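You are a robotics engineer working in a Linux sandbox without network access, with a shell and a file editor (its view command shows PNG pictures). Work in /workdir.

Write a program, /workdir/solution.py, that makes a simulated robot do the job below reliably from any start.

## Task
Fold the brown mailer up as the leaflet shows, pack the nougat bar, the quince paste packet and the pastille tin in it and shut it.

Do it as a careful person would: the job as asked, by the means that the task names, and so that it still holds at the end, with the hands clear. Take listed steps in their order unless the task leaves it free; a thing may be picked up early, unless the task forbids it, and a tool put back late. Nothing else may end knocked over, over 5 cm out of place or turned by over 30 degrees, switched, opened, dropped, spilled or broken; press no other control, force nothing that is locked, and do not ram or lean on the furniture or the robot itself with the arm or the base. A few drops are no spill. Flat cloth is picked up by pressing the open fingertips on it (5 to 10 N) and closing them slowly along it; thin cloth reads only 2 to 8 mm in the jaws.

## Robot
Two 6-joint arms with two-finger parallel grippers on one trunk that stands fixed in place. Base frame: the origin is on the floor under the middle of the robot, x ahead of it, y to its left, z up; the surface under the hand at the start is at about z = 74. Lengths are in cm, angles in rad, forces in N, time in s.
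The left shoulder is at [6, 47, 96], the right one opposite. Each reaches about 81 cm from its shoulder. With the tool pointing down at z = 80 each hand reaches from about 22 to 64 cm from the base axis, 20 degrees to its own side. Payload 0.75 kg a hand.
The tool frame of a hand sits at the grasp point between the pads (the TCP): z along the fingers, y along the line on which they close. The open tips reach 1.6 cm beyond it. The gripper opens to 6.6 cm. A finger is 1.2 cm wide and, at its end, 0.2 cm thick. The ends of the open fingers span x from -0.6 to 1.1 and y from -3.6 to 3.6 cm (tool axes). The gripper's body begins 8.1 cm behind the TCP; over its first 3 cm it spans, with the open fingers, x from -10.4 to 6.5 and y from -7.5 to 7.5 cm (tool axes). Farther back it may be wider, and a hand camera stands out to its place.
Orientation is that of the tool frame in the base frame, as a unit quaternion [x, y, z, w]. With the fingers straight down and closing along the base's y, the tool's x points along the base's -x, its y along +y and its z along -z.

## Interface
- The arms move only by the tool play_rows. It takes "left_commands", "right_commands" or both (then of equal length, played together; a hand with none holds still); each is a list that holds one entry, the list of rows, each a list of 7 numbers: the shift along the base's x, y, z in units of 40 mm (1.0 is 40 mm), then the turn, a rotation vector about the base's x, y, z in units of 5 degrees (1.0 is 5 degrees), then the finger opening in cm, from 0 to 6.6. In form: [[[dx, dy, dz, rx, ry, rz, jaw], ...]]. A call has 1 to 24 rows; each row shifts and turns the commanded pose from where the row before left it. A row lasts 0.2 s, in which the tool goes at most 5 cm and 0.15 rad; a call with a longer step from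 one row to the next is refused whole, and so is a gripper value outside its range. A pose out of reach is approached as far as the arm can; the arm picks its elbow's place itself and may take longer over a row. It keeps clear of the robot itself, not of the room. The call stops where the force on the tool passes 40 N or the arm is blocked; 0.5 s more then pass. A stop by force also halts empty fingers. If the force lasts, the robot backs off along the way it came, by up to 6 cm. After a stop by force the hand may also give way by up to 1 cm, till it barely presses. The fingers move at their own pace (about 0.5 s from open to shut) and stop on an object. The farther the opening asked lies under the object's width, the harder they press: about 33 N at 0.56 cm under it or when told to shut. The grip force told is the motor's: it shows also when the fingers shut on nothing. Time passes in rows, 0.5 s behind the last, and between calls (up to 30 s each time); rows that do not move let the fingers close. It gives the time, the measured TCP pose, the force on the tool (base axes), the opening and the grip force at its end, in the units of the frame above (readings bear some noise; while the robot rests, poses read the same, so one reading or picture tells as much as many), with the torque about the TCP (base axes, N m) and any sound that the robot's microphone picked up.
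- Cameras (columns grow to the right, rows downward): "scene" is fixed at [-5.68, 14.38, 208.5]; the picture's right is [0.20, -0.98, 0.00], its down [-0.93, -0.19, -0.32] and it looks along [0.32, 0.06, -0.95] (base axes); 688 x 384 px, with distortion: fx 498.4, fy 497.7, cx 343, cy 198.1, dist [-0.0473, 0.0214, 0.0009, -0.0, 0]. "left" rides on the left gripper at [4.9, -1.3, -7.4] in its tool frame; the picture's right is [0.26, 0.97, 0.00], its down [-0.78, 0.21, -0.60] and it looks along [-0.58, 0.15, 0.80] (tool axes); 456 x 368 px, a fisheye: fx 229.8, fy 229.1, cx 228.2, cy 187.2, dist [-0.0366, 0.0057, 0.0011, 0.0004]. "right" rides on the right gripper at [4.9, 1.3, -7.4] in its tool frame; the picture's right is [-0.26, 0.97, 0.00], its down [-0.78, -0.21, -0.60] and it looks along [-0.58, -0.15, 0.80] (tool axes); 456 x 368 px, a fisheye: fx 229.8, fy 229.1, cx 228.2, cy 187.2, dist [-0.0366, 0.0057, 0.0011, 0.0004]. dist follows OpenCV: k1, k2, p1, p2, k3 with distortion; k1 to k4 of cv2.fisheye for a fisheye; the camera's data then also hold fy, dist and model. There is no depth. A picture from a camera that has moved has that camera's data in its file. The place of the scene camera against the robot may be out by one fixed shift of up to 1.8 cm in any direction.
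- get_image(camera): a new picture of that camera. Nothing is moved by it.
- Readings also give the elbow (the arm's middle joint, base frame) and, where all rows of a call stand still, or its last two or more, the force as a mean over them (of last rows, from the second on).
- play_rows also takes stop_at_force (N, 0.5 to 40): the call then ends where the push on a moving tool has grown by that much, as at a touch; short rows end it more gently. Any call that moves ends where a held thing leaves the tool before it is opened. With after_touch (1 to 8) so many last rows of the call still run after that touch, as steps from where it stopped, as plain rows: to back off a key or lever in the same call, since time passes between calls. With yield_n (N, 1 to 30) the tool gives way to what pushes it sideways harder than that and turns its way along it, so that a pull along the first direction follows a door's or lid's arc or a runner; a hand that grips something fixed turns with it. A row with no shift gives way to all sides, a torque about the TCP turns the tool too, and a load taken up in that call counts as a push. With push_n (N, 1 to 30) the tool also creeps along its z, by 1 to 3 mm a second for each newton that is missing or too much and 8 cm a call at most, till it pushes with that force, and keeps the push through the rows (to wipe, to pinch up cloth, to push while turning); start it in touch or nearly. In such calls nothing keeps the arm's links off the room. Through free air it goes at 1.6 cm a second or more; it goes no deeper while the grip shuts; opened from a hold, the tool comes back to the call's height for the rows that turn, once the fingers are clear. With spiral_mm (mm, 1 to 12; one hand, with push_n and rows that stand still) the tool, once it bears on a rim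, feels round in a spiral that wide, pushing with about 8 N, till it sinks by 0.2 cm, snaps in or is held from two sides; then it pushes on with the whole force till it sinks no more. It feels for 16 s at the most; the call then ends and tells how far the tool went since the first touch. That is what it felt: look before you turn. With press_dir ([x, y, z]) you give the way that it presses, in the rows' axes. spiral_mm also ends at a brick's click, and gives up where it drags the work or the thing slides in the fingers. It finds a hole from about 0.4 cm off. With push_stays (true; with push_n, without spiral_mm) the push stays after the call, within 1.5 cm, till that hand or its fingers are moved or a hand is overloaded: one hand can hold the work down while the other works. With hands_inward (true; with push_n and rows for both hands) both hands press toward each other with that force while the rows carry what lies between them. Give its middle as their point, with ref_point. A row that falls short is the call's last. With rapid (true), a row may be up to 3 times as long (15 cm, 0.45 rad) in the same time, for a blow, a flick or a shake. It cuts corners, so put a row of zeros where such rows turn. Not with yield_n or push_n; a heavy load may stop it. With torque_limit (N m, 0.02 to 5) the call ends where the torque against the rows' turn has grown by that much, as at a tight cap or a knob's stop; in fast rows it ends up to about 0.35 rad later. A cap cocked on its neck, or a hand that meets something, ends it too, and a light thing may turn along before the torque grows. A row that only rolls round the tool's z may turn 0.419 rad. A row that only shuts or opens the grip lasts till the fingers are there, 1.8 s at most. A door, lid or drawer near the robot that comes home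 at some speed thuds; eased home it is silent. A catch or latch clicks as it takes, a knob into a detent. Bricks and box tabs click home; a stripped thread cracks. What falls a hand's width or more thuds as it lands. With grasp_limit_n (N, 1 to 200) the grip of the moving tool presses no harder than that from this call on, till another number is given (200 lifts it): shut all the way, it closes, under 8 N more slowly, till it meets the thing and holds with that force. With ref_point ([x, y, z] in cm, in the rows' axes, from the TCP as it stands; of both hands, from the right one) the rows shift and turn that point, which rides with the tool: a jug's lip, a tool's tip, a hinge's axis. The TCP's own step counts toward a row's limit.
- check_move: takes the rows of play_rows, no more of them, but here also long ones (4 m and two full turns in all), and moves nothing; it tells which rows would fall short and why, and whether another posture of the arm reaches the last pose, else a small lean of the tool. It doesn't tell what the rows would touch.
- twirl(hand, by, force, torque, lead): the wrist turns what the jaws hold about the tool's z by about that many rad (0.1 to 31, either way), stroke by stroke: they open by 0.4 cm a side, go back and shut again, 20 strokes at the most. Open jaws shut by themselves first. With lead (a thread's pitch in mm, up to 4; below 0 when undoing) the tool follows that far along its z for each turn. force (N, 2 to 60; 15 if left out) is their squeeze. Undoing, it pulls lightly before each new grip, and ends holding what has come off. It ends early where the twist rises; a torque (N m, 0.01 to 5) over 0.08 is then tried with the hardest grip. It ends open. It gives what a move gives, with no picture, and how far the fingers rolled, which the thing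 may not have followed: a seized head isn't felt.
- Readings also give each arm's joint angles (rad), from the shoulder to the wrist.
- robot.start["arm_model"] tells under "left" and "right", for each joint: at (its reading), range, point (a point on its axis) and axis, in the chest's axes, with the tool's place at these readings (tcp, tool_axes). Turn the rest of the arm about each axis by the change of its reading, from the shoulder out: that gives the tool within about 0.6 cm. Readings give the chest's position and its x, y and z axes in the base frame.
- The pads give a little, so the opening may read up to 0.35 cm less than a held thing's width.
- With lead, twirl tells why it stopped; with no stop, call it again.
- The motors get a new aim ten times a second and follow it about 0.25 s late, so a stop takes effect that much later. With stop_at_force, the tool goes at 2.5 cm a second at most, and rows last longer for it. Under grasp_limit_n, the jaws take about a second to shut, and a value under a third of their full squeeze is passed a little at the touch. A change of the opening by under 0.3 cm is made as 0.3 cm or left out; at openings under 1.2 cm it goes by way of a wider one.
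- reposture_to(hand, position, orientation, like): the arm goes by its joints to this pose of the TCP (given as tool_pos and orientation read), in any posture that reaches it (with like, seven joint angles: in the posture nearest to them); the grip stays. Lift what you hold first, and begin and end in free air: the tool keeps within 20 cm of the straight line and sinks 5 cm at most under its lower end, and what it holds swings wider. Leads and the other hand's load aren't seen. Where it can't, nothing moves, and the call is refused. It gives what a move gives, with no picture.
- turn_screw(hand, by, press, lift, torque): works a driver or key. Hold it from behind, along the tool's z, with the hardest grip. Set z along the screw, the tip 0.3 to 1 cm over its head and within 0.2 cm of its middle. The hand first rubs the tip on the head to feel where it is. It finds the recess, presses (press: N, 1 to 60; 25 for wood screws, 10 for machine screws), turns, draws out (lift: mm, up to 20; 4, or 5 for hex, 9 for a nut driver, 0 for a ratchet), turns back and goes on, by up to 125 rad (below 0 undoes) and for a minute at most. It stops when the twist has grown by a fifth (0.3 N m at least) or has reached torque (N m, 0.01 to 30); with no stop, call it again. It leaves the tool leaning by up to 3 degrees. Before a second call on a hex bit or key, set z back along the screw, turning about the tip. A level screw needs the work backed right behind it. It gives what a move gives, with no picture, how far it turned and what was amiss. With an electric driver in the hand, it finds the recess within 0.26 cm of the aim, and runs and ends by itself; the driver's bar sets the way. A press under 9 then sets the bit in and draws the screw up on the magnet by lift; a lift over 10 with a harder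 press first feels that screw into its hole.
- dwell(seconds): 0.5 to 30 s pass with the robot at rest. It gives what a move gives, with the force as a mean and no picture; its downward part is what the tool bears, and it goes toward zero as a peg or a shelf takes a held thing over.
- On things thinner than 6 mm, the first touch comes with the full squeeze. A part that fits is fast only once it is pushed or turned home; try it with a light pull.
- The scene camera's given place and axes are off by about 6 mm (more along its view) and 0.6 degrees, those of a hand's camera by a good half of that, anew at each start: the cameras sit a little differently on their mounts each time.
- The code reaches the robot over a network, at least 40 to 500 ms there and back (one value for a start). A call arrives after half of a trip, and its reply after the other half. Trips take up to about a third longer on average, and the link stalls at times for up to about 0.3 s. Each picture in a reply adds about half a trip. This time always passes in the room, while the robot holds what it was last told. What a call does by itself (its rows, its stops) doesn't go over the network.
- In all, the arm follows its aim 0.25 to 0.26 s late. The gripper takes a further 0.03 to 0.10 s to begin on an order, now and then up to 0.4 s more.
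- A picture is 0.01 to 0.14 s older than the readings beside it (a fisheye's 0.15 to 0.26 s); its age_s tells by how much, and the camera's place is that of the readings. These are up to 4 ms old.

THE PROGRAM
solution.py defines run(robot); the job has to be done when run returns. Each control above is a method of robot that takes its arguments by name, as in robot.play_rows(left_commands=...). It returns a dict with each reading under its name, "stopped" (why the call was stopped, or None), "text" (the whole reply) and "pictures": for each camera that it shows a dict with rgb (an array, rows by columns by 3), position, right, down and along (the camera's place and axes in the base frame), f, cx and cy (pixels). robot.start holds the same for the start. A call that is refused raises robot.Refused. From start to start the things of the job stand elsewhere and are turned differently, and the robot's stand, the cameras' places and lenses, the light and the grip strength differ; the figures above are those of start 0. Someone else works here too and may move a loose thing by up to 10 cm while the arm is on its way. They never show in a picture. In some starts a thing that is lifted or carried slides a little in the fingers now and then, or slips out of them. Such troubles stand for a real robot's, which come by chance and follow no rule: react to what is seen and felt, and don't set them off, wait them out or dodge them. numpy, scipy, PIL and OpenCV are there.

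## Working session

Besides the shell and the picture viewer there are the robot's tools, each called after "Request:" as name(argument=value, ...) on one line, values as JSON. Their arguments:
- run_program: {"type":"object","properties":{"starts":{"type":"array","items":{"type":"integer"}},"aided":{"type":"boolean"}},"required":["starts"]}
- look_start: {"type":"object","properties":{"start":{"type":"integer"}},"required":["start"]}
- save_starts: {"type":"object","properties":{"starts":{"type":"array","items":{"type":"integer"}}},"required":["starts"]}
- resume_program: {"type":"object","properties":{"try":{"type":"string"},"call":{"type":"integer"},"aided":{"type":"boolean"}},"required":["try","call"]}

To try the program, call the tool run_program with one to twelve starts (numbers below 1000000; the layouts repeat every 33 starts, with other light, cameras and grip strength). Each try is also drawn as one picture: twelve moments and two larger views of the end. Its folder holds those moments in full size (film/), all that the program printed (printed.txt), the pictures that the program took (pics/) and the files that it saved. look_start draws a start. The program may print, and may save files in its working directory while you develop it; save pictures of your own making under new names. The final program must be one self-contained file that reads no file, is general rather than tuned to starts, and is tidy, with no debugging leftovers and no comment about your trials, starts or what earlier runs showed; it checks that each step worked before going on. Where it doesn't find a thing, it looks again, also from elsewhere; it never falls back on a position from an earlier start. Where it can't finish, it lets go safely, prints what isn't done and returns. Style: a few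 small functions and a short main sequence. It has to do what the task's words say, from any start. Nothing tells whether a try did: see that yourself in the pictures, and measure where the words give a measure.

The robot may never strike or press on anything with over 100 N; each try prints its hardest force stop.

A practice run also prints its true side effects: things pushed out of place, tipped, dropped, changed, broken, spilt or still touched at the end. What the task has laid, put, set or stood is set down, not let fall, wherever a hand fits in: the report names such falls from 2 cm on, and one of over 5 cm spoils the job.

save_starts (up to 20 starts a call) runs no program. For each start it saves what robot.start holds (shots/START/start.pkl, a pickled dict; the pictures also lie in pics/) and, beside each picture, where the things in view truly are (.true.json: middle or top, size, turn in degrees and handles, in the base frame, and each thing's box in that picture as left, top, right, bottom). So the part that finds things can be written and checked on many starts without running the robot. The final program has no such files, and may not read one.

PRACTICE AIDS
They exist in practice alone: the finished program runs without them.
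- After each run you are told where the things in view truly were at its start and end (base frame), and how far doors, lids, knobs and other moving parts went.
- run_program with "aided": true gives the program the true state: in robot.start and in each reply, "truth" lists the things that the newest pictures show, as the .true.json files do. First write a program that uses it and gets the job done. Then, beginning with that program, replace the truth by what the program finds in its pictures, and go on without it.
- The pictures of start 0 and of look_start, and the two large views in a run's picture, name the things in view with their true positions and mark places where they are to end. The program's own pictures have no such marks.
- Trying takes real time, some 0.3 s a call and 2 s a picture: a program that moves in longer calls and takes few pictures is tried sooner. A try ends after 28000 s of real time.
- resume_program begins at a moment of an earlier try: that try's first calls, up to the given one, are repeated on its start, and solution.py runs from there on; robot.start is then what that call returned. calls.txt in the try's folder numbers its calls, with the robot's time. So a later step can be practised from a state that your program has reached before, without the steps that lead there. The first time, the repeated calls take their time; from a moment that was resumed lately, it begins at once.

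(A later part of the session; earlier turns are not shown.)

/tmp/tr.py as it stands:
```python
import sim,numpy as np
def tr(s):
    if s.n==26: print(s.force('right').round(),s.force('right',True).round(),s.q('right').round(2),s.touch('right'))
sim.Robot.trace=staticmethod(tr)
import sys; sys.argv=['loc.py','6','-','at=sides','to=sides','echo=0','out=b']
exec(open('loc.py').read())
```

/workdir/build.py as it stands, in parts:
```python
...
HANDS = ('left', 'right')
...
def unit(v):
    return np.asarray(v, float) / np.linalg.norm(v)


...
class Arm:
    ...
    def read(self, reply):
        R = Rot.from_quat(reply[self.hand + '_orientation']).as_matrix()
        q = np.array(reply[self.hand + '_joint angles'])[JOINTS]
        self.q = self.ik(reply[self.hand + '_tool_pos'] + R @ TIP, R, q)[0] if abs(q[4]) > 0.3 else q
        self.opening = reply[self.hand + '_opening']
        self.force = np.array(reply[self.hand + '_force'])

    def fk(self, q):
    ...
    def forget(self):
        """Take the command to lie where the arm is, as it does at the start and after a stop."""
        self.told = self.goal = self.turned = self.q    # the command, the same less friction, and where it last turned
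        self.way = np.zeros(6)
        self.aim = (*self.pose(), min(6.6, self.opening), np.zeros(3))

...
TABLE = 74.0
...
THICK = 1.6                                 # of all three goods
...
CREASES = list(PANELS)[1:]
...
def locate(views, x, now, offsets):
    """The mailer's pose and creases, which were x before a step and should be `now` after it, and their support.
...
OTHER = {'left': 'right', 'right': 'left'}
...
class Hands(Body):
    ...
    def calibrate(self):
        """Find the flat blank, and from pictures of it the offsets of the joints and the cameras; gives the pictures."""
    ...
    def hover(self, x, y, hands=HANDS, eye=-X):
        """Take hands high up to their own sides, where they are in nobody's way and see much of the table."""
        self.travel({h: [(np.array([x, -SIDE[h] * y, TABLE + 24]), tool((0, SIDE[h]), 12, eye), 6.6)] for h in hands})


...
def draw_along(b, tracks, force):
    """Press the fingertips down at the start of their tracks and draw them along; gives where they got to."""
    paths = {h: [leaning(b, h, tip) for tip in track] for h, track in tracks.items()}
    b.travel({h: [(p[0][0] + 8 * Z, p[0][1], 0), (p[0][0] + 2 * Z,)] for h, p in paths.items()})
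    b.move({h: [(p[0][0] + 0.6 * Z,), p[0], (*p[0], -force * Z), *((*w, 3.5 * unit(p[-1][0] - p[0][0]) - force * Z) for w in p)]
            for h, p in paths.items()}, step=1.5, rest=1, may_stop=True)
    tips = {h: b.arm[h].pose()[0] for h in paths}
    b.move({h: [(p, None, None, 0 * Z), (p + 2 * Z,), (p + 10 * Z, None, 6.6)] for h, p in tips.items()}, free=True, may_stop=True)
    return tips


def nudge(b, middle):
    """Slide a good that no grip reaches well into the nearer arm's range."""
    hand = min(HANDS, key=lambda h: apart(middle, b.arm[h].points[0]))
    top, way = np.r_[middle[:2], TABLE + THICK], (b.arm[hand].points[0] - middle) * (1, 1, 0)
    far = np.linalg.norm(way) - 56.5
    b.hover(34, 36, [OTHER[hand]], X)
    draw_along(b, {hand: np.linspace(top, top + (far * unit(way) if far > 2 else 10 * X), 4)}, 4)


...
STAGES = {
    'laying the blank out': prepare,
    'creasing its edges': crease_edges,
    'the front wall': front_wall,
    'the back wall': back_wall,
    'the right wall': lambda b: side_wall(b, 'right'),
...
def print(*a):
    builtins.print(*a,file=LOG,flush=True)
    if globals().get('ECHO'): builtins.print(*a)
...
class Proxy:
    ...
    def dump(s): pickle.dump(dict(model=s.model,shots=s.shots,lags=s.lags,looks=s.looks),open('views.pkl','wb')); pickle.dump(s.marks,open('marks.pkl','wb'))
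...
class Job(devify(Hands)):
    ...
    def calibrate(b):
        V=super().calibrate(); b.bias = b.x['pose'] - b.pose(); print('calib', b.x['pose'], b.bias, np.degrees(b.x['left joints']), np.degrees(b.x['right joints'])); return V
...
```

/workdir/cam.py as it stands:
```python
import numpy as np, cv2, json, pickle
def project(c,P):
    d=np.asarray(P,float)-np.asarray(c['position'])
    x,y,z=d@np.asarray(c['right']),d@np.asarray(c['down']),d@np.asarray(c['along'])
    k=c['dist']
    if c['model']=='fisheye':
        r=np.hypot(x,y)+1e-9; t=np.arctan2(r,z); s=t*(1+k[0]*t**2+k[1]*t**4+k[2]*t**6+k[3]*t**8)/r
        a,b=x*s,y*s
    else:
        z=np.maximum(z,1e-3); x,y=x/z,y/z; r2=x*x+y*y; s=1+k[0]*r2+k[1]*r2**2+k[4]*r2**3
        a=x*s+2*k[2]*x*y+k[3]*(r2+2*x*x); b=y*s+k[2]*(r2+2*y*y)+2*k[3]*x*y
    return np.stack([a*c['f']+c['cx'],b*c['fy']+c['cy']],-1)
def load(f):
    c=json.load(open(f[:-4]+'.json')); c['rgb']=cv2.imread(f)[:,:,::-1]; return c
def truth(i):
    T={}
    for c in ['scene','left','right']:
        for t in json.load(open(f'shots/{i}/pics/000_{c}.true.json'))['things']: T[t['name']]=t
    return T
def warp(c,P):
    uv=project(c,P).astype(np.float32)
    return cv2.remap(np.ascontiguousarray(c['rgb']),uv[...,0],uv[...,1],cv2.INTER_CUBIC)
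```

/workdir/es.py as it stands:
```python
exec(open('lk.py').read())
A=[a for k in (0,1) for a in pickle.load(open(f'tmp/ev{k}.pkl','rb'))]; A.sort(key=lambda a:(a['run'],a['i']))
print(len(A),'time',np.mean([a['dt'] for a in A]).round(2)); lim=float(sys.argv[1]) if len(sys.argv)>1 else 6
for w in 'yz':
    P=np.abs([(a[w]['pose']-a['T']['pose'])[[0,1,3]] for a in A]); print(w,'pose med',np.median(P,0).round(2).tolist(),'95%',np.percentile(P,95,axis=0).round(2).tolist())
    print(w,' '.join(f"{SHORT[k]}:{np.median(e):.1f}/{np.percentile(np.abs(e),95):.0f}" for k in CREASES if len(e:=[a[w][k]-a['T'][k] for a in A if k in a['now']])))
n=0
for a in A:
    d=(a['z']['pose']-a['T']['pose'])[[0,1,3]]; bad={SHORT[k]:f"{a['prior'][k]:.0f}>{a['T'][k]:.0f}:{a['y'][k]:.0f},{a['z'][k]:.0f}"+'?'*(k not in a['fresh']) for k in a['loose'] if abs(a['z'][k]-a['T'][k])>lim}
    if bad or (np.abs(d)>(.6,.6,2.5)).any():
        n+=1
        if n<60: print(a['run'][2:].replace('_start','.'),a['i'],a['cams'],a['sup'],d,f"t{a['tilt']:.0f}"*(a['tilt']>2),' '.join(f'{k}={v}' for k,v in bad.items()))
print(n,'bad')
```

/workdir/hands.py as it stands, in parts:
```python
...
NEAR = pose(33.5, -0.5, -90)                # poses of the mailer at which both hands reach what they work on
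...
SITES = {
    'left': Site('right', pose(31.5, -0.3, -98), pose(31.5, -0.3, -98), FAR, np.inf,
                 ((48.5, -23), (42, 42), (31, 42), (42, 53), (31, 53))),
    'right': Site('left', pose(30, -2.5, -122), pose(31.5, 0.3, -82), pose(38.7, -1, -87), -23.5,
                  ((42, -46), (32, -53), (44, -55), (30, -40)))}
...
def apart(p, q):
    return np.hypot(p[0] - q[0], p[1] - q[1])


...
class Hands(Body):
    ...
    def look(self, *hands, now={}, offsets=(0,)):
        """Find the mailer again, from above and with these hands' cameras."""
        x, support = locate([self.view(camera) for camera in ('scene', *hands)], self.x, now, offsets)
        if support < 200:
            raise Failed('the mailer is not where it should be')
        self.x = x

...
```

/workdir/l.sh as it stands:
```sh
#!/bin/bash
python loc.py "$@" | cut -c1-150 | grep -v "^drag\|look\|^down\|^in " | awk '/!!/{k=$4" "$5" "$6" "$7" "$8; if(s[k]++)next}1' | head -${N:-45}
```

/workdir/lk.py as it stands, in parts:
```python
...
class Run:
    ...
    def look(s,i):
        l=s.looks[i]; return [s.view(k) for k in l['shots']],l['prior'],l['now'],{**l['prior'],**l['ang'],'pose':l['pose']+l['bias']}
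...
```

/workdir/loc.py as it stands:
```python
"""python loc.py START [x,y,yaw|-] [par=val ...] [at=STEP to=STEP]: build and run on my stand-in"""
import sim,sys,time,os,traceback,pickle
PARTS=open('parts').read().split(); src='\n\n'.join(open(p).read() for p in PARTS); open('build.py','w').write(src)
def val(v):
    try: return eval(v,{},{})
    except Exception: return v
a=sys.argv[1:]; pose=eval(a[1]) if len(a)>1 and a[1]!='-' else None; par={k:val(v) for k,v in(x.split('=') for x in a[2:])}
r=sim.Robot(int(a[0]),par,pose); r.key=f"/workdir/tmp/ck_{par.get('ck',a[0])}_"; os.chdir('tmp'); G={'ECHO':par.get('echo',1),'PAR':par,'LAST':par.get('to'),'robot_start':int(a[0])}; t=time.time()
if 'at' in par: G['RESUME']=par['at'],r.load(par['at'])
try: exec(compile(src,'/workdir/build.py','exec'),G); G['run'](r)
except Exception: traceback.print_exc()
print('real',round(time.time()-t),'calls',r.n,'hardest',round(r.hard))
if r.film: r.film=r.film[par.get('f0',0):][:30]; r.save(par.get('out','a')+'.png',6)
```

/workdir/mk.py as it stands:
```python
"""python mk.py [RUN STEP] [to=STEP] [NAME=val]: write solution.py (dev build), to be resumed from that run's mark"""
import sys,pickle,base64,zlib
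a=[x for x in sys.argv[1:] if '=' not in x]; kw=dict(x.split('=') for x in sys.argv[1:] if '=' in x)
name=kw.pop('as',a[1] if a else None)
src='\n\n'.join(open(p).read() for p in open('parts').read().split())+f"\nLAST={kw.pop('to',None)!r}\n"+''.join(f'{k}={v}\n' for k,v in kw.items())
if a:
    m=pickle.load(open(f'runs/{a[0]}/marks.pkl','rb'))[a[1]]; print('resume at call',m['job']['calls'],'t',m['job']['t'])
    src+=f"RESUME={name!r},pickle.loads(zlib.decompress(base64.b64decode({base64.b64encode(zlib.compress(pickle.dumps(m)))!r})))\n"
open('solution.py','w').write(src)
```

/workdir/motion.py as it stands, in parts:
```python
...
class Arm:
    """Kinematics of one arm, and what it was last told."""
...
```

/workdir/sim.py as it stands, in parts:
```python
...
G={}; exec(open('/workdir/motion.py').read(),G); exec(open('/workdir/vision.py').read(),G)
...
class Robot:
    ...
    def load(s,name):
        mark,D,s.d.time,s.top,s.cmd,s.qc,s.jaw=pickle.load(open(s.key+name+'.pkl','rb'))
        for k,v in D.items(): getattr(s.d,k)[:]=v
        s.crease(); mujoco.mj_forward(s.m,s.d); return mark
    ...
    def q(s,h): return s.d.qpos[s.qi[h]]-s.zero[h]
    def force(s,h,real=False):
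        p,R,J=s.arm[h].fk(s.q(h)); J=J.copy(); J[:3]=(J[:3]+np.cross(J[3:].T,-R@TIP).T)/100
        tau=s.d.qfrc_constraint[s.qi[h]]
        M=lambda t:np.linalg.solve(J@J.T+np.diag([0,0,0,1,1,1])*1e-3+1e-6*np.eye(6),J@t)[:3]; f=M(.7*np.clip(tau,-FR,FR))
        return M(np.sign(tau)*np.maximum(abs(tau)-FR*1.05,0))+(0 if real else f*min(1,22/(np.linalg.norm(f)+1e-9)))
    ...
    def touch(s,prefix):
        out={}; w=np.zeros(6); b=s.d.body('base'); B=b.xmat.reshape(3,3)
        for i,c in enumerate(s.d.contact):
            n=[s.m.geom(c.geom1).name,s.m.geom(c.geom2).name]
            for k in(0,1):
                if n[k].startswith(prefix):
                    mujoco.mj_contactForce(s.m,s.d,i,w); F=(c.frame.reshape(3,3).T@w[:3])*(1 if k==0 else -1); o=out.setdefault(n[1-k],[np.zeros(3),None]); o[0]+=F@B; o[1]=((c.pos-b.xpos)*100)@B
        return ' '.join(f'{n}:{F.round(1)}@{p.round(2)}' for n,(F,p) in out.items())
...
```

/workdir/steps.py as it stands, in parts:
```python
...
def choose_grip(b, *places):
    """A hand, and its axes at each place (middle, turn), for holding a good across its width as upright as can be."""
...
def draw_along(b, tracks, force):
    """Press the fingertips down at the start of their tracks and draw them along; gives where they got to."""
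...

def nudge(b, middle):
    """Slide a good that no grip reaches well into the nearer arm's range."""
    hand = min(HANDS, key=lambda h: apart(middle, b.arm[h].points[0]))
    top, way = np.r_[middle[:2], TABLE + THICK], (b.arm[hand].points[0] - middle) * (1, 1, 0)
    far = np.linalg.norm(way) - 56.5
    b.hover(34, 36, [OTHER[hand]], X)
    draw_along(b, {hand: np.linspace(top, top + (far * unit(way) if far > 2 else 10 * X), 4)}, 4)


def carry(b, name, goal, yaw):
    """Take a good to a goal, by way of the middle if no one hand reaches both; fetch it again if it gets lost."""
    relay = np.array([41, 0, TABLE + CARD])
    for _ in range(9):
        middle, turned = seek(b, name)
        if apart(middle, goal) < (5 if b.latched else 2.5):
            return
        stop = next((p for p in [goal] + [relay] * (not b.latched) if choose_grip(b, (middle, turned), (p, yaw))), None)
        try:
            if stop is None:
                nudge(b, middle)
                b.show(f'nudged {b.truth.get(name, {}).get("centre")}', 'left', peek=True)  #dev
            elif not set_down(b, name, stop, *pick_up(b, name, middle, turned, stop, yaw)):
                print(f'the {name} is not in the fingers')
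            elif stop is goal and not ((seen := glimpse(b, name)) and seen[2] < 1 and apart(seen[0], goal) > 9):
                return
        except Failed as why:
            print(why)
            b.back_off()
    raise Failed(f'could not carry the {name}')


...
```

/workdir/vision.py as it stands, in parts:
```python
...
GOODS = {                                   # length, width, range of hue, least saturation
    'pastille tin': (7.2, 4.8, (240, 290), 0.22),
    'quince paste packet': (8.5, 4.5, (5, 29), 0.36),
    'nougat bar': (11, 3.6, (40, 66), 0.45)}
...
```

```bash
cd /workdir; cat > ev.py <<'E'
"""python ev.py PART NPARTS [PATTERN]: run locate through the recorded looks, each from the creases that the last one gave"""
exec(open('lk.py').read())
out=[]; part,n=map(int,sys.argv[1:3]); pat=sys.argv[3] if len(sys.argv)>3 else '04[12]_*'
for name in sorted(p.split('/')[1] for p in glob.glob(f'runs/{pat}/views.pkl'))[part::n]:
    r=Run(name); mine={}
    for i,l in enumerate(r.looks):
        V,prior,now,T=r.look(i)
        if name<'043':
            now={k:a for k,a in now.items() if a>22 or a<0 or k=='lid' or a==5}
            for h in HANDS:
                if prior[h+' top']>60 and mine[h+' top']<45:
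                    S={'front': 89, 'back': 89, f'{h} front ear':87,f'{h} back ear':87,h+' outer':90,h+' top':93,h+' inner':86}; now=S
            prior={**prior,**mine}
        t=time.time(); z,sup=locate(V,prior,now,(0,)); mine={k:z[k] for k in CREASES}
        if any('top' in k for k in now): mine.update(now)
        if name<'043': mine.update({k:T[k] for k in CREASES if abs(mine[k])<22 and 8<T[k]<22})
        out.append(dict(run=name,i=i,prior=prior,now=now,T=T,y=z,z=z,sup=sup,dt=time.time()-t,loose=[k for k in CREASES if z[k]!=prior[k]],tilt=r.shots[l['shots'][0]]['truth']['brown mailer']['tilt'],cams=''.join(v.name[0] for v in V),fresh=r.shots[l['shots'][0]]['fresh']))
pickle.dump(out,open(f'tmp/ev{part}.pkl','wb'))
E
sleep 100; cat tmp/l30.txt | grep -v "shut jaw\|gripped" | cut -c1-110 | tail -95 | grep "!!\|==\|fault\|--\|FAIL\|DONE\|real\|STOP\|Trace\|Error"; python ev.py 0 2 & python ev.py 1 2; wait; python es.py 8 | cut -c1-170
```

```text
721 time 0.49
y pose med [0.05, 0.07, 0.28] 95% [0.16, 0.26, 0.87]
y F:-0.3/6 B:-0.3/5 lid:0.2/3 tuck:-0.6/3 Ro:0.7/3 Lo:1.6/3 Rt:8.7/15 Lt:-0.2/47 Ri:-2.0/7 Li:-2.8/5 Rfe:1.7/20 Lfe:1.5/18 Rbe:0.0/20 Lbe:-0.8/14 Rw:-0.2/5 Lw:-0.3/5
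z pose med [0.05, 0.07, 0.28] 95% [0.16, 0.26, 0.87]
z F:-0.3/6 B:-0.3/5 lid:0.2/3 tuck:-0.6/3 Ro:0.7/3 Lo:1.6/3 Rt:8.7/15 Lt:-0.2/47 Ri:-2.0/7 Li:-2.8/5 Rfe:1.7/20 Lfe:1.5/18 Rbe:0.0/20 Lbe:-0.8/14 Rw:-0.2/5 Lw:-0.3/5
1.12 13 slr 54 [  49.5  126.5 -224. ] t178 
1.14 11 slr 0 [   2.1   29.1 -209.8] t6 
1.2 15 slr 17 [ 86.7  54.3 -66.9] t27 
1.3 15 slr 740 [-0.   0.   0.2]  Lfe=3>-0:10,10
1.3 16 slr 735 [-0.  -0.   0.1]  Lfe=10>-0:8,8
1.5 19 slr 452 [ 0.  -0.   0.5] t3 Lfe=0>1:11,11
1.5 20 slr 437 [-0.1  0.  -0.2] t3 F=20>20:10,10? Lfe=11>1:15,15
1.5 21 slr 441 [-0.1  0.   0.5]  Lfe=15>1:11,11
2.17 25 sr 890 [-0.1 -0.1 -0.3]  lid=-43>-33:-42,-42
2.17 26 sr 955 [-0.1  0.1  0.3]  Rt=0>93:103,103 Rfe=85>90:106,106? Rbe=89>90:107,107?
2.17 31 sl 1132 [-0.   0.1 -0.3]  Lfe=86>90:106,106?
2.18 28 sr 894 [-0.   0.  -0.6]  Rt=0>92:101,101 Rfe=84>90:109,109? Rbe=88>90:106,106?
2.18 35 sl 961 [ 0.1  0.1 -0.8]  Lfe=85>90:106,106? Lbe=85>90:106,106?
2.19 19 slr 1063 [-0.1 -0.3  0.4]  Lfe=0>-20:-0,-0
2.19 22 slr 1009 [-0.1 -0.2  0. ]  F=77>78:63,63?
2.19 28 sr 775 [-0.  -0.2  0.1]  Rfe=84>85:76,76?
2.19 29 sr 807 [ 0.1 -0.5 -0.4]  Rt=0>93:102,102 Rfe=76>90:102,102? Rbe=81>90:108,108?
2.20 22 sr 867 [-0.  -0.1  0.2]  lid=-43>-30:-42,-42
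2.20 23 sr 981 [ 0.  -0.3  0.1]  Rt=0>93:102,102 Rfe=87>90:104,104? Rbe=90>90:106,106?
2.20 30 sl 1089 [0.1 0.1 0.4]  Lfe=86>90:98,98?
2.21 23 sr 951 [-0.   0.1  0. ]  Rt=0>84:101,101 Ri=20>95:85,85? Rfe=89>90:105,105? Rbe=90>90:109,109?
2.22 24 sl 924 [-0.1  0.3 -0.3]  Rbe=89>88:98,98
2.22 25 sr 803 [-0.1 -0.1  0.2]  lid=-41>-30:-40,-40
2.22 26 sr 821 [-0.1 -0.  -0.1]  Rfe=84>90:109,109? Rbe=91>90:104,104?
2.22 32 sl 1036 [-0.1  0.2 -0.2]  Lfe=86>90:80,80?
2.22 33 sl 984 [-0.   0.4 -0.8]  Lfe=80>90:100,100?
2.23 29 sr 981 [-0.1 -0.2 -0.3]  Rt=0>90:103,103 Rfe=85>90:105,105? Rbe=86>90:103,103?
2.23 34 sl 1035 [ 0.1  0.1 -0.2]  Lfe=83>90:105,105?
2.24 23 sr 912 [-0.  -0.2 -0.3]  Rfe=81>90:103,103? Rbe=88>90:109,109?
2.24 28 sl 936 [ 0.1  0.1 -0.4]  Lfe=85>90:105,105?
2.25 21 sr 879 [-0.1  0.1 -0.8]  Rbe=0>91:72,72
2.25 24 sr 855 [-0.1  0.1 -0.2]  Rbe=89>91:75,75
2.25 32 sr 944 [-0.2  0.2 -0.2]  Rfe=89>90:110,110? Rbe=95>90:108,108?
2.25 39 slr 1278 [-0.1  0.1 -0.5]  Lo=46>90:117,117 Lfe=85>90:104,104 Lbe=85>90:99,99
2.25 40 sl 870 [-0.   0.2 -0.8]  Lt=0>93:0,0 Li=20>86:20,20? Lfe=104>90:109,109? Lbe=99>90:104,104?
2.27 25 sr 825 [0.  0.2 0. ]  Rfe=91>90:111,111?
2.27 31 sl 1033 [0.  0.  0.7]  Lfe=85>90:80,80?
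2.28 17 sr 770 [-0.   0.2  0.7]  Rbe=0>90:67,67
2.28 18 slr 1002 [0.  0.2 0.1]  Rbe=67>90:80,80
2.28 19 sr 751 [0.  0.1 0.1]  Rbe=80>90:82,82
2.28 20 sr 783 [-0.   0.1 -0.2]  Rbe=82>90:74,74
2.28 25 sr 618 [-0.1  0.1  0.2]  Rfe=86>90:110,110? Rbe=86>90:110,110?
2.28 32 sl 885 [0.1 0.3 0. ]  Lfe=85>90:108,108?
43 bad
```

```bash
cd /workdir; cat tmp/l30.txt | cut -c1-130 | grep "!!\|==\|fault\|--\|FAIL\|DONE\|real\|STOP\|Trace\|Error\|MISL\|set\|nudge"
```

```text
(no output)
```

```bash
cd /workdir; ps aux | grep loc.py | head -3; sleep 45; cat tmp/l30.txt | cut -c1-130 | grep "!!\|==\|fault\|--\|FAIL\|DONE\|real\|STOP\|Trace\|Error\|MISL\|set\|nudge"
```

```text
agent    16386  0.0  0.0   4320  2704 ?        S    03:54   0:00 grep loc.py
== place 0 0
-- lay the blank out 0 14
set True [40.7, -0.0, 75.1] [41.    0.   74.82] l  
set True [41.8, -45.8, 74.8] [ 42.   -46.    74.55] r  
   !! call 59: force in row 4
  STOP force in row 4
nudged [62.8, 7.9, 74.8] l  
   !! call 66: force in row 5
  STOP force in row 5
nudged [61.4, 8.9, 74.8] l  
nudged [52.8, 14.6, 74.8] l  
set True [40.7, -0.0, 75.1] [41.    0.   74.82] l  
set True [43.9, -54.8, 74.8] [ 44.   -55.    74.55] r  
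   !! call 114: near right eye / platform 2
== sides 134 206
-- crease the left flap 0 206
-- crease a wing 0 230
-- crease the right flap 0 275
== front 201 310
-- fold the front wall 0 310
-- crease the front wall 0 310
   !! call 231: near left rail / right d405 2
== back 238 393
-- fold the back wall 0 393
   !! call 244: near left finger-1 / right d405 2
== right 265 455
-- fold the right ears 0 455
-- raise the right wall 0 498
-- latch the right wall 0 521
  MISLOOK [-0.  -0.1  0.1] Lw=6/17
  MISLOOK [-0.  -0.1 -0.2] lid=-59/-51
== left 345 614
-- fold the left ears 0 614
  MISLOOK [-0.  -0.1 -0.2] B=89/83 lid=-59/-51
-- raise the left wall 0 667
  MISLOOK [ 0.3 -0.2  0.8] Li=30/23
-- latch the left wall 0 689
  MISLOOK [ 0.6  0.  -0.2] Lt=93/87
== pack 407 728
-- draw the tray near 0 728
  MISLOOK [ 0.6  0.  -0.1] lid=-60/-53
set True [34.7, -0.9, 75.1] [34.85 -0.67 74.82] r box[ 0.6  0.  -0.1] 
  MISLOOK [ 0.1  0.  -0.1] lid=-61/-53
set True [34.2, -0.9, 76.7] [34.3  -0.67 76.42] r  
  MISLOOK [ 0.1  0.  -0.1] lid=-61/-53
set True [34.2, -0.6, 78.3] [34.3  -0.66 78.02] r  
  MISLOOK [ 0.1  0.  -0.1] lid=-60/-53
== flaps 491 874
-- fold the flaps of the lid 0 874
  MISLOOK [-0.6 -0.  -0.1]
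== shut 526 968
-- shut the lid 0 968
  MISLOOK [-0.6  0.  -0.4]
   !! call 529: near left rail / platform 0
  MISLOOK [-0.   0.  -0.1] lid=80/96
-- shut the lid 1 1010
  MISLOOK [-0.   0.1  0. ] lid=82/96
   !! call 542: near left finger-1 / platform 0
```

```bash
cd /workdir; python - <<'E'
exec(open('lk.py').read())
A=[a for k in (0,1) for a in pickle.load(open(f'tmp/ev{k}.pkl','rb'))]
for a in A:
    if a['now'].get('lid')==90: print(a['run'],a['sup'],*(f"{k} {a['prior'][k]:.0f}>{a['T'][k]:.1f}:{a['z'][k]:.1f}" for k in ('lid','tuck','back')))
print(sorted((a['sup'],a['cams'],a['run'][2:],a['i']) for a in A if a['cams']!='s')[:14])
E
sed -n 86,90p sim.py | cut -c1-250; sed -n 128,154p sim.py | cut -c1-220; grep -B3 -A3 "STOP" tmp/l30.txt | head -30
```

```text
042_start18 1444 lid 12>91.2:91.5 tuck 55>88.4:86.9 back 89>91.2:89.0
042_start20 1438 lid 12>91.2:88.9 tuck 57>88.4:86.4 back 89>91.2:89.0
042_start22 1426 lid 10>91.2:91.2 tuck 60>88.4:86.8 back 89>91.2:89.0
042_start24 1418 lid 12>91.2:89.6 tuck 56>88.4:87.6 back 89>91.2:89.0
042_start27 1574 lid 12>91.3:90.9 tuck 60>88.3:87.3 back 89>91.1:89.0
042_start17 1400 lid 12>91.2:89.4 tuck 57>88.4:87.2 back 89>91.2:89.0
042_start19 1440 lid 12>91.2:91.0 tuck 59>88.4:85.8 back 89>91.2:89.0
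042_start23 1400 lid 12>91.2:89.2 tuck 59>88.4:87.5 back 89>91.2:89.0
042_start28 1347 lid 11>91.2:87.8 tuck 60>88.4:88.4 back 89>91.2:89.0
[(0, 'slr', '1_start14', 11), (17, 'slr', '1_start2', 15), (54, 'slr', '1_start12', 13), (188, 'slr', '1_start9', 14), (222, 'sr', '1_start5', 17), (259, 'sr', '1_start14', 7), (277, 'slr', '1_start5', 16), (290, 'slr', '1_start5', 15), (291, 'sr', '2_start22', 5), (292, 'sr', '2_start21', 6), (293, 'sr', '2_start27', 6), (301, 'sr', '1_start14', 5), (311, 'sr', '2_start23', 7), (313, 'sr', '2_start19', 7)]
    def force(s,h,real=False):
        p,R,J=s.arm[h].fk(s.q(h)); J=J.copy(); J[:3]=(J[:3]+np.cross(J[3:].T,-R@TIP).T)/100
        tau=s.d.qfrc_constraint[s.qi[h]]
        M=lambda t:np.linalg.solve(J@J.T+np.diag([0,0,0,1,1,1])*1e-3+1e-6*np.eye(6),J@t)[:3]; f=M(.7*np.clip(tau,-FR,FR))
        return M(np.sign(tau)*np.maximum(abs(tau)-FR*1.05,0))+(0 if real else f*min(1,22/(np.linalg.norm(f)+1e-9)))
    def play_rows(s,left_commands=None,right_commands=None,push_n=None,press_dir=None,push_stays=False,grasp_limit_n=None,**kw):
        rows={h:r[0] for h,r in zip(HANDS,(left_commands,right_commands)) if r}; s.n+=1; s.sound=''; stopped=None; text=''
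        for h in rows:
            s.stay[h]=None
            if grasp_limit_n: s.m.actuator(f'{h}f').forcerange[0]=-2*min(33,grasp_limit_n)
        def creep(h):
            R=s.cmd[h][1]; w=np.array(press_dir if press_dir is not None else R[:,2],float); w/=np.linalg.norm(w); F=-s.force(h,True)@w
            return w*(max(.16,push_n*.02) if abs(F)<.5 else np.clip((push_n-F)*.02,-.25,.25)),F
        for _ in range(30 if push_n else 0):
            c={h:creep(h) for h in rows}
            if all(F>.7*push_n for _,F in c.values()): break
            for h in rows: s.aim(h,s.cmd[h][0]+c[h][0],s.cmd[h][1])
            s.run(.1)
        for k in range(len(next(iter(rows.values())))):
            for half in range(2):
                for h,r in rows.items():
                    row=np.array(r[k]); p,R=s.cmd[h]; p=p+row[:3]*2; s.jaw[h]=row[6]; assert np.linalg.norm(row[:3])<=1.2501 and np.linalg.norm(row[3:6])*5<=8.6
                    if push_n: p=p+creep(h)[0]
                    if not s.aim(h,p,Rot.from_rotvec(np.radians(row[3:6])*2.5).as_matrix()@R): text='out of reach'
                s.run(.1)
                if s.trace and half: s.trace(s)
            s.clear(); F=max(np.linalg.norm(s.force(h)) for h in rows); s.hard=max(s.hard,F)
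            if F>40: stopped=f'force in row {k}'; s.warn(stopped)
            if stopped or text:
                for h in (HANDS if stopped else rows): s.qc[h]=s.q(h); p,R,_=s.arm[h].fk(s.qc[h]); s.cmd[h]=(p-R@TIP,R)
                break
        s.run(.8); return s.rep(stopped,text+s.sound)
gripped 3.6 r  
set True [41.8, -45.8, 74.8] [ 42.   -46.    74.55] r  
   !! call 59: force in row 4
  STOP force in row 4
nudged [62.8, 7.9, 74.8] l  
   !! call 66: force in row 5
  STOP force in row 5
nudged [61.4, 8.9, 74.8] l  
nudged [52.8, 14.6, 74.8] l  
  good pastille tin left [53.19 14.91] 52 (array([53.04, 14.84]), 52, 0.2) [52.8, 14.6, 74.8] -128.62934735983512
```

```bash
cd /workdir; sed -i 's/if support < 200:/if support < 100 + 60 * len(hands):/' hands.py; cat tr.py; python - <<'E'
import sim,pickle,numpy as np,os
src='\n\n'.join(open(p).read() for p in open('parts').read().split()); r=sim.Robot(4,{},None); os.chdir('tmp'); G={'ECHO':1,'PAR':{},'robot_start':4}; exec(src,G)
b=G['Job'](r)
def tr(s): print(s.n,s.force('left').round(),s.force('left',True).round(),b.arm['left'].fk(s.q('left')+s.zero['left'])[0].round(2),s.q('left').round(2),(s.d.body('pastille tin').xpos*100).round(1),s.touch('left'))
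for h in G['HANDS']: b.arm[h].zero=r.zero[h]; b.arm[h].forget()
r.d.joint('nougat bar').qpos[:2]=(.4,-.5)
old=b.move
def mv(*a,**k): r.trace=tr if k.get('step')==1.5 else None; old(*a,**k)
b.move=mv
G['nudge'](b,np.array([63.2,7.7,0]))
E
```

```text
"""python tr.py CALL HAND loc-args: trace contacts in one call"""
import sim,sys,numpy as np
n,h=eval(sys.argv[1]),sys.argv[2]; n=n if isinstance(n,tuple) else (n,)
def tr(s):
    if s.n in n: print(s.n,s.force(h).round(),s.q(h).round(2),s.touch(h+' finger'),s.touch((h+' rail',h+' d405',h+' eye',h+' motor')))
sim.Robot.trace=staticmethod(tr)
sys.argv=['loc.py']+sys.argv[3:]+['echo=0','out=b']
exec(open('loc.py').read())
4 [-18.  11.   6.] [0. 0. 0.] [63.16  7.73 76.94] [0.6  1.04 0.94 0.   0.53 0.71] [63.2  7.7 74.8] table:[-0.  -0.  -0.1]@[-16.5  -5.4   0. ]
4 [-18.  11.   6.] [0. 0. 0.] [63.17  7.73 76.06] [0.6  1.05 0.94 0.   0.52 0.71] [63.2  7.7 74.8] table:[-0.   0.  -0.1]@[-16.5  -5.4   0. ]
4 [-19.  11.  13.] [-13.   9.   7.] [63.18  7.73 75.95] [0.6  1.06 0.94 0.   0.52 0.71] [63.2  7.7 74.8] table:[ 0.  -0.  -0.1]@[-16.5  -5.4   0. ] pastille tin:[-0.5  1.7 -6.2]@[-35.4    5.42   1.6 ]
4 [-13.   8.  14.] [-11.   7.   9.] [63.18  7.73 75.95] [0.6  1.06 0.94 0.   0.52 0.71] [63.2  7.7 74.8] table:[-0.  -0.  -0.1]@[-16.5  -5.4   0. ] pastille tin:[-0.1  0.7 -7.8]@[-35.4    5.42   1.6 ]
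4 [ 23. -18.  -5.] [ 13. -10.  -2.] [62.94  7.92 75.94] [0.6  1.04 0.96 0.   0.51 0.7 ] [63.   7.9 74.8] table:[-0.  -0.  -0.1]@[-16.5  -5.4   0. ] pastille tin:[ 0.5 -2.9 -3.8]@[-35.32   5.12   1.6 ]
4 [ 17. -13.  -6.] [-0.  0. -0.] [61.88  8.67 75.94] [0.6  1.01 1.02 0.   0.52 0.69] [61.9  8.6 74.8] table:[ 0.  -0.  -0.1]@[-16.5  -5.4   0. ] pastille tin:[-0.  -0.1 -0.1]@[-34.96   3.87   1.6 ]
4 [ 33. -24.   7.] [ 35. -24.   2.] [60.7   9.49 75.92] [0.6  0.97 1.09 0.   0.53 0.68] [60.8  9.4 74.8] table:[-0.  -0.  -0.1]@[-16.5  -5.4   0. ] pastille tin:[  3.9  -8.5 -18. ]@[-34.53   2.48   1.6 ]
   !! call 4: force in row 6
  STOP force in row 6
```

```bash
cd /workdir; cat > tmp/n.py <<'E'
import sim,pickle,numpy as np,os,sys
src='\n\n'.join(open(p).read() for p in open('parts').read().split()); os.chdir('tmp')
for dz,step,F,ff in ((0,1.5,4,3.5),(.35,1.5,4,3.5),(.35,.7,4,3.5),(.35,.7,4,0),(.35,.7,2,0),(.35,1.5,3,0)):
    os.chdir('..'); r=sim.Robot(4,{},None); os.chdir('tmp'); G={'ECHO':0,'PAR':{},'robot_start':4}
    exec(src.replace('TABLE + THICK], (b.arm',f'TABLE + THICK+{dz}], (b.arm').replace('in paths.items()}, step=1.5',f'in paths.items()}}, step={step}').replace('4)}, 4)',f'4)}}, {F})').replace('3.5 * unit(p[-1]',f'{ff} * unit(p[-1]'),G)
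    b=G['Job'](r); out=[]
    def tr(s):
        t=s.touch('left'); out.append((np.linalg.norm(s.force('left')),-float(t.split('tin:[')[1].split(']')[0].split()[2]) if 'tin' in t else 0))
    for h in G['HANDS']: b.arm[h].zero=r.zero[h]; b.arm[h].forget()
    r.d.joint('nougat bar').qpos[:2]=(.4,-.5); old=b.move
    def mv(*a,**k): r.trace=tr if k.get('step')==step else None; old(*a,**k)
    b.move=mv; G['nudge'](b,np.array([63.2,7.7,0])); print(dz,step,F,ff,(r.d.body('pastille tin').xpos*100).round(1),np.array(out).round().T)
E
python - < tmp/n.py
```

```text
   !! call 4: force in row 6
0 1.5 4 3.5 [60.6  9.5 74.8] [[22. 22. 25. 21. 30. 22. 41.]
 [ 0.  0.  6.  8.  4.  0. 18.]]
0.35 1.5 4 3.5 [55.2 12.9 74.8] [[22. 22. 19. 15. 24. 30. 30. 20. 20. 18. 32. 17. 17. 16.]
 [ 0.  0.  6.  6.  1.  5. 11.  0.  1.  0. 14.  0.  0.  0.]]
0.35 0.7 4 3.5 [53.4 13.9 74.8] [[ 6. 22. 22. 18. 14. 39. 24. 23. 35. 22. 34. 29. 28. 27. 19. 19. 18. 23. 18. 18. 25. 26. 17. 17. 26. 17. 20.]
 [ 0.  0.  0.  5.  6.  8.  0.  0.  9.  0.  9.  7.  7.  7. -0.  0.  0.  5.  0. -0.  8.  9. -0.  0. 10.  1.  4.]]
0.35 0.7 4 0 [58.1 10.9 74.8] [[ 6. 22. 22. 18. 16. 24. 26. 23. 22. 25. 25. 21. 26. 20. 20. 22. 26. 20. 19. 18. 17. 17. 17. 17. 16. 16. 16.]
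 [ 0.  0.  0.  5.  5.  0.  3.  0.  0.  3.  4.  2.  6. -0.  1.  4.  7.  3.  4.  0.  0.  0.  0.  0.  0.  0.  0.]]
0.35 0.7 2 0 [61.2  8.9 74.8] [[ 6. 22. 22. 17. 14. 34. 22. 22. 22. 28. 22. 20. 21. 19. 19. 19. 18. 18. 18. 18. 17. 17. 17. 17. 17. 16. 16.]
 [ 0.  0.  0.  4.  4.  5. -0.  0.  0.  4.  1.  0.  2.  0.  0.  0.  0.  0.  0.  0.  0.  0.  0.  0.  0.  0.  0.]]
0.35 1.5 3 0 [59.3 10.2 74.8] [[22. 22. 18. 16. 29. 23. 38. 21. 19. 18. 17. 17. 17. 16.]
 [ 0.  0.  4.  4.  3.  1. 13.  1.  0.  0.  0.  0.  0.  0.]]
```

```bash
cd /workdir; python - <<'E'
def sub(f,a,b):
    s=open(f).read(); assert s.count(a)==1,(f,a,s.count(a)); open(f,'w').write(s.replace(a,b))
sub('steps.py','TABLE + THICK], (b.arm','TABLE + THICK + 0.35], (b.arm')
sub('steps.py','10 * X), 4)}, 4)','10 * X), 18)}, 4)')
E
(N=150 ./l.sh 16 - ck=u out=b to=front > tmp/l30.txt 2>&1 &); python - <<'E'
import pickle,numpy as np,json,types
for p in ('motion.py','vision.py','hands.py','steps.py'): exec(open(p).read())
from cam import truth
st=pickle.load(open('shots/30/start.pkl','rb'))
b=types.SimpleNamespace(arm={h:Arm(st,h) for h in HANDS})
def g(p,yaw,q,y2):
    r=choose_grip(b,(np.r_[p[:2],74.45],yaw),(np.r_[q[:2],74.3],y2)); return r and f"{r[0][0]}{np.degrees(np.arccos(-r[1][2,2])):.0f}"
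for s in range(33):
    T=truth(s); S=SITES['right' if s in(1,4,10,30) else 'left']; o=[]
    for n in GOODS:
        p=np.array(T[n]['centre']); q=min(S.parking,key=lambda k:apart(k,p)) if abs(p[1])<29 else NEAR
        o.append(f"{n[0]}{p[:2].round()}{g(p,T[n]['yaw'],np.array(q),0 if abs(p[1])<29 else -90)}")
    print(s,*o,end=' | ' if s%2==0 else '\n')
for S in SITES.values(): print([g(np.array(q),0,NEAR,-90) for q in S.parking],[g(np.array((41,0)),0,np.array(q),0) for q in S.parking])
for y in range(-45,61,7): print(y,*[f"{sum(bool(g(np.array((x,y)),a,NEAR,-90)) for a in (0,45,90,135))}" for x in range(18,64,3)])
E
```

```text
0 p[41. 48.]l0 q[45. -9.]r0 n[44. 36.]l0 | 1 p[ 55. -10.]r12 q[ 32. -39.]r0 n[44. 13.]None
2 p[45. 52.]l0 q[ 30. -20.]r0 n[35. 50.]l0 | 3 p[32. 55.]l0 q[ 32. -21.]r0 n[31. 43.]l0
4 p[63.  8.]None q[ 30. -42.]r0 n[50. 18.]None | 5 p[37. 57.]l0 q[ 32. -19.]r0 n[40. 40.]l0
6 p[41. 44.]l0 q[ 24. -17.]r0 n[26. 46.]l0 | 7 p[35. 58.]l0 q[ 36. -23.]r0 n[36. 43.]l0
8 p[35. 43.]l0 q[44. -8.]r0 n[27. 50.]l0 | 9 p[49. 35.]l0 q[ 46. -20.]r0 n[44. 48.]l0
10 p[56.  5.]None q[ 25. -42.]r40 n[61. -6.]None | 11 p[41. 38.]l0 q[ 42. -17.]r0 n[25. 46.]l0
12 p[48. 38.]l0 q[ 45. -14.]r0 n[31. 48.]l0 | 13 p[28. 53.]l0 q[ 34. -18.]r0 n[48. 37.]l0
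14 p[34. 41.]l0 q[ 34. -18.]r0 n[46. 37.]l0 | 15 p[45. 40.]l0 q[ 25. -19.]r0 n[31. 44.]l0
16 p[41. 36.]l0 q[ 44. -15.]r0 n[38. 50.]l0 | 17 p[42. 36.]l0 q[ 28. -17.]r0 n[29. 44.]l0
18 p[46. 55.]l0 q[ 28. -18.]r0 n[30. 46.]l0 | 19 p[24. 40.]l12 q[ 28. -18.]r0 n[41. 42.]l0
20 p[40. 39.]l0 q[ 34. -19.]r0 n[26. 50.]l12 | 21 p[43. 46.]l0 q[ 51. -13.]r0 n[25. 48.]None
22 p[35. 47.]l0 q[ 37. -23.]r0 n[45. 34.]l0 | 23 p[49. 42.]l0 q[ 45. -18.]r0 n[28. 46.]l0
24 p[29. 57.]l0 q[ 50. -17.]r0 n[41. 38.]l0 | 25 p[49. 37.]l0 q[ 40. -22.]r0 n[36. 47.]l0
26 p[45. 45.]l0 q[ 24. -23.]r0 n[24. 37.]l12 | 27 p[42. 39.]l0 q[ 36. -22.]r0 n[31. 56.]l0
28 p[49. 42.]l0 q[ 27. -20.]r0 n[33. 57.]l0 | 29 p[42. 39.]l0 q[ 34. -14.]r0 n[35. 47.]l0
30 p[ 58. -13.]r12 q[ 25. -43.]r25 n[63.  8.]None | 31 p[41. 35.]l0 q[ 48. -11.]r0 n[27. 52.]l0
32 p[46. 37.]l0 q[ 39. -16.]r0 n[40. 53.]l0 | ['r0', 'l0', 'l0', 'l0', 'l0'] ['r0', 'l0', 'l0', 'l0', 'l0']
['r0', 'r0', 'r0', 'r0'] ['r0', 'r0', 'r0', 'r0']
-45 0 3 3 3 4 4 4 4 4 4 4 4 4 4 4 4
-38 0 3 3 4 4 4 4 4 4 4 4 4 4 4 4 4
-31 2 3 3 4 4 4 4 4 4 4 4 4 4 4 4 4
-24 2 3 3 4 4 4 4 4 4 4 4 4 4 4 4 3
-17 3 3 3 4 4 4 4 4 4 4 4 4 4 4 3 2
-10 3 3 3 4 4 4 4 4 4 4 4 4 3 3 2 2
-3 3 3 3 4 4 4 4 4 4 4 4 4 4 1 1 0
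4 3 3 3 4 4 4 4 4 4 4 4 4 4 2 1 0
11 3 3 3 4 4 4 4 4 4 4 4 4 3 3 2 2
18 3 3 3 4 4 4 4 4 4 4 4 4 4 4 3 2
25 2 3 3 4 4 4 4 4 4 4 4 4 4 4 4 4
32 2 3 3 4 4 4 4 4 4 4 4 4 4 4 4 4
39 0 3 3 4 4 4 4 4 4 4 4 4 4 4 4 4
46 0 3 3 3 4 4 4 4 4 4 4 4 4 4 4 4
53 0 3 3 3 4 4 4 4 4 4 4 4 4 4 4 4
60 0 3 3 3 4 4 4 4 4 4 4 4 4 4 4 4
```

```bash
cd /workdir; grep -l "robot's body" runs/0[34]*/log.txt; grep -B4 -m2 "robot's body" runs/042_start16/log.txt | cut -c1-200; cat > tmp/n.py <<'E'
import sim,pickle,numpy as np,os,sys
src='\n\n'.join(open(p).read() for p in open('parts').read().split())
r=sim.Robot(21,{},None); os.chdir('tmp'); G={'ECHO':1,'PAR':{},'robot_start':21}; exec(src,G)
b=G['Job'](r); b.calibrate(); b.site=G['SITES']['left']; print(b.truth['nougat bar'])
G['carry'](b,'nougat bar',np.array([40,10,74.3]),-90)
E
python - < tmp/n.py; cat tmp/l30.txt
```

```text
runs/030_start61/log.txt
runs/030_start65/log.txt
runs/041_start0/log.txt
runs/041_start11/log.txt
runs/041_start13/log.txt
runs/041_start15/log.txt
runs/041_start3/log.txt
runs/041_start5/log.txt
runs/041_start8/log.txt
runs/042_start16/log.txt
runs/042_start21/log.txt
gripped 4.42 r  
set True [48.3, -22.3, 74.8] [ 48.5  -23.    74.55] r e [ 0.3 -0.3  0.4]  
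  look 595 [ 0.   -0.04  0.07]
  drag 1.08 {'left': (14, 0), 'right': (14, 0)} [  27.15    9.28   74.   -114.31]
TEXT ["right hand out of reach, approached as far as the arm can: row 2 (row 2: the arm would meet the robot's body; short by 0.4 cm and 0.0 rad)"]
  STOP out of reach
  look 381 [ 0.07 -0.03  0.17]
  drag 1.08 {'left': (14, 0), 'right': (14, 0)} [  27.23    9.29   74.   -114.21]
TEXT ["right hand out of reach, approached as far as the arm can: row 2 (row 2: the arm would meet the robot's body; short by 0.5 cm and 0.0 rad)"]
  calibrate 938
calib [ 29.84   8.72  74.   -72.92] [0.14 0.12 0.   0.08] [-0.04  0.47 -0.68  1.02  0.04 -0.74] [-0.18  0.18 -0.51  0.4   1.03  0.75]
{'name': 'nougat bar', 'centre': [25.4, 48.2, 74.8], 'yaw': np.float64(92.00004643047998), 'tilt': np.float64(8.537736462515939e-07)}
nudged [25.4, 48.2, 74.8] l  
nudged [25.4, 48.2, 74.8] l  
nudged [25.4, 48.2, 74.8] l  
nudged [25.4, 48.2, 74.8] l  
nudged [25.4, 48.2, 74.8] l  
nudged [25.4, 48.2, 74.8] l  
nudged [25.4, 48.2, 74.8] l  
nudged [25.4, 48.2, 74.8] l  
nudged [25.4, 48.2, 74.8] l  
== place 0 0
  calibrate 952
calib [  26.86    9.8    74.   -113.92] [0.06 0.   0.   0.08] [-0.28  0.3   0.14  0.64  2.81 -0.23] [ 0.21  0.08 -0.54 -0.46  0.32 -0.78]
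-- lay the blank out 0 14
  good quince paste packet right [ 44.59 -14.91] 159 (array([ 44.37, -14.98]), 159, 0.3) [44.3, -15.2, 74.8] 158.999948466232
gripped 4.5 r  
set True [48.4, -23.0, 74.8] [ 48.5  -23.    74.55] r  
  drag 1.08 [array([14.,  0.]), array([12.,  9.])] [  26.89    9.76   74.   -113.91]
  calibrate 1118
calib [ 31.72  -0.57  74.   -97.55] [0.12 0.03 0.   0.14] [-0.36  0.34  0.08  0.62  2.84 -0.25] [ 0.18  0.32 -0.84 -0.52  0.39 -0.71]
out r  
== sides 62 82
-- crease the left flap 0 82
   shut jaw 6.25 out 0.01 z -0.02 F [15. -8. 18.]  
   top 5 20 jaw 6.14 out -2.03 z 4.62 F [ 17. -10.  18.]  Li=44
out l  Li=22
-- crease a wing 0 104
   shut jaw 6.23 out 0.01 z -0.09 F [17. -8. 17.]  
   top 4 18 jaw 5.86 out -1.55 z 3.61 F [ 26. -11.  16.]  Rw=41
out r  Rw=18
-- crease the right flap 0 127
  drag 1.08 [array([14.,  0.]), array([14.,  0.])] [ 31.82  -0.77  74.   -96.96]
   shut jaw 6.24 out 0.02 z -0.08 F [15. -7. 17.]  
   top 5 20 jaw 6.14 out -2.00 z 4.56 F [ 22. -11.  19.]  Ri=44
out r  Ri=22
== front 115 162
-- fold the front wall 0 162
-- crease the front wall 0 162
   shut jaw 6.22 out -0.04 z -0.08 F [ 10. -11.  19.] box[-0.4  0.  -0.3] 
   top 12 26 jaw 5.69 out -2.04 z 4.31 F [ 13. -15.  22.] box[-0.4  0.  -0.4] F=42
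out r  F=20
front 95 r  F=93 Li=19
   !! call 139: near left rail / right d405 2
front max r e [ 0.  -0.6  0.4] F [ 10. -17.  20.]  F=148 Rfe=-10 Lfe=-10
out r  F=88 Rfe=-3 Lfe=-3
== back 146 238
DONE {'F': 88.15618114341814, 'B': 0.00529737203232646, 'lid': -0.008476493356652693, 'tuck': 0.003341489419119653, 'Ro': 0.009047359845590396, 'Lo': 
time 237.5
real 53 calls 145 hardest 33Traceback (most recent call last):
  File "<stdin>", line 5, in <module>
  File "<string>", line 936, in carry
Failed: could not carry the nougat bar
```

```bash
cd /workdir; grep -B5 -A3 "robot's body" runs/042_start21/log.txt | cut -c1-200 | head -40; grep -n "robot's body" -B2 runs/030_start6[15]/log.txt | cut -c1-220 | head -12
```

```text
  look 1700 [-0.01  0.1  -0.23]
out r  
== pack 395 602
  look 679 [-0.04  0.15 -0.1 ]
  good nougat bar left [25.04 48.82] 93 (array([25.18, 49.02]), 93, 0.2) [25.4, 48.2, 74.8] 92.0
TEXT ["left hand out of reach, approached as far as the arm can: row 6 (row 6: the arm would meet the robot's body; short by 0.3 cm and 0.0 rad)"]
  STOP out of reach
a move was stopped: out of reach
  good nougat bar left [25.16 48.99] 93 (array([25.14, 49.02]), 93, 0.2) [25.4, 48.2, 74.8] 92.0
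TEXT ["left hand out of reach, approached as far as the arm can: row 6 (row 6: the arm would meet the robot's body; short by 0.4 cm and 0.0 rad)"]
  STOP out of reach
a move was stopped: out of reach
  good nougat bar left [25.15 48.99] 93 (array([25.17, 49.02]), 93, 0.2) [25.4, 48.2, 74.8] 92.0
TEXT ["left hand out of reach, approached as far as the arm can: row 6 (row 6: the arm would meet the robot's body; short by 0.5 cm and 0.0 rad)"]
  STOP out of reach
a move was stopped: out of reach
  good nougat bar left [25.17 48.99] 93 (array([25.12, 49.09]), 93, 0.2) [25.4, 48.2, 74.8] 92.0
TEXT ["left hand out of reach, approached as far as the arm can: row 6 (row 6: the arm would meet the robot's body; short by 0.3 cm and 0.0 rad)"]
  STOP out of reach
a move was stopped: out of reach
  good nougat bar left [25.15 48.99] 93 (array([25.17, 49.03]), 93, 0.2) [25.4, 48.2, 74.8] 92.0
TEXT ["left hand out of reach, approached as far as the arm can: row 6 (row 6: the arm would meet the robot's body; short by 0.3 cm and 0.0 rad)"]
  STOP out of reach
a move was stopped: out of reach
  good nougat bar left [25.16 49.  ] 93 (array([25.15, 49.04]), 93, 0.2) [25.4, 48.2, 74.8] 92.0
TEXT ["left hand out of reach, approached as far as the arm can: row 6 (row 6: the arm would meet the robot's body; short by 0.4 cm and 0.0 rad)"]
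  STOP out of reach
a move was stopped: out of reach
FAILED could not carry the nougat bar
runs/030_start61/log.txt-6-set [47.9, -23.3, 74.8] [ 48.5 -23.   74. ] r  
runs/030_start61/log.txt-7-  drag 1.08 {'left': (14, 0), 'right': (14, 0)}
runs/030_start61/log.txt:8:TEXT ["right hand out of reach, approached as far as the arm can: row 20 (row 20: the arm would meet the robot's body; short by 0.6 cm and 0.0 rad)"]
--
runs/030_start65/log.txt-76-hold l F [-5.  7. 20.]  
runs/030_start65/log.txt-77-ear r box[-0.  -0.5  0.1] Rbe=167 B=68
runs/030_start65/log.txt:78:TEXT ["right hand out of reach, approached as far as the arm can: row 1 (row 1: the arm would meet the robot's body; short by 0.8 cm and 0.017 rad)"]
```

```bash
cd /workdir; python - <<'E'
def sub(f,a,b):
    s=open(f).read(); assert s.count(a)==1,(f,a,s.count(a)); open(f,'w').write(s.replace(a,b))
def between(f,a,b,new):
    s=open(f).read(); i=s.index(a); j=s.index(b,i) if b else len(s); open(f,'w').write(s[:i]+new+s[j:])
between('steps.py','def nudge','def carry','''def nudge(b, middle, deeper):
    """Slide a good that is too far or too near for a grip, with a light touch on its top."""
    hand = min(HANDS, key=lambda h: apart(middle, b.arm[h].points[0]))
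    way = (b.arm[hand].points[0] - middle) * (1, 1, 0)
    way, height = (way - 56.5 * unit(way), 0.35) if np.linalg.norm(way) > 58 else (9 * X, 0.1)
    top = np.r_[middle[:2], TABLE + THICK + height - deeper]
    b.hover(34, 36, [OTHER[hand]], X)
    draw_along(b, {hand: np.linspace(top, top + way, 18)}, 4)


''')
sub('steps.py','''    for _ in range(9):
        middle, turned = seek''','''    for attempt in range(9):
        middle, turned = seek''')
sub('steps.py','nudge(b, middle)\n','nudge(b, middle, 0.2 * min(attempt, 4))\n')
E
python - < tmp/n.py
```

```text
  calibrate 938
calib [ 29.84   8.72  74.   -72.92] [0.14 0.12 0.   0.08] [-0.04  0.47 -0.68  1.02  0.04 -0.74] [-0.18  0.18 -0.51  0.4   1.03  0.75]
{'name': 'nougat bar', 'centre': [25.4, 48.2, 74.8], 'yaw': np.float64(92.00004643047998), 'tilt': np.float64(8.537736462515939e-07)}
nudged [29.6, 48.2, 74.8] l  
  good nougat bar left [29.9 48.6] 90 (array([29.8, 48.5]), 90, 0.2) [29.6, 48.2, 74.8] 90.47965252375829
gripped 3.6 l F [ 3.  1. 13.]  
set True [39.8, 10.1, 75.1] [40.   10.   74.85] l  
```

```bash
cd /workdir
python mk.py; python -c "
import ast;ast.parse(open('/workdir/solution.py').read())"
```

```text
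(no output)
```

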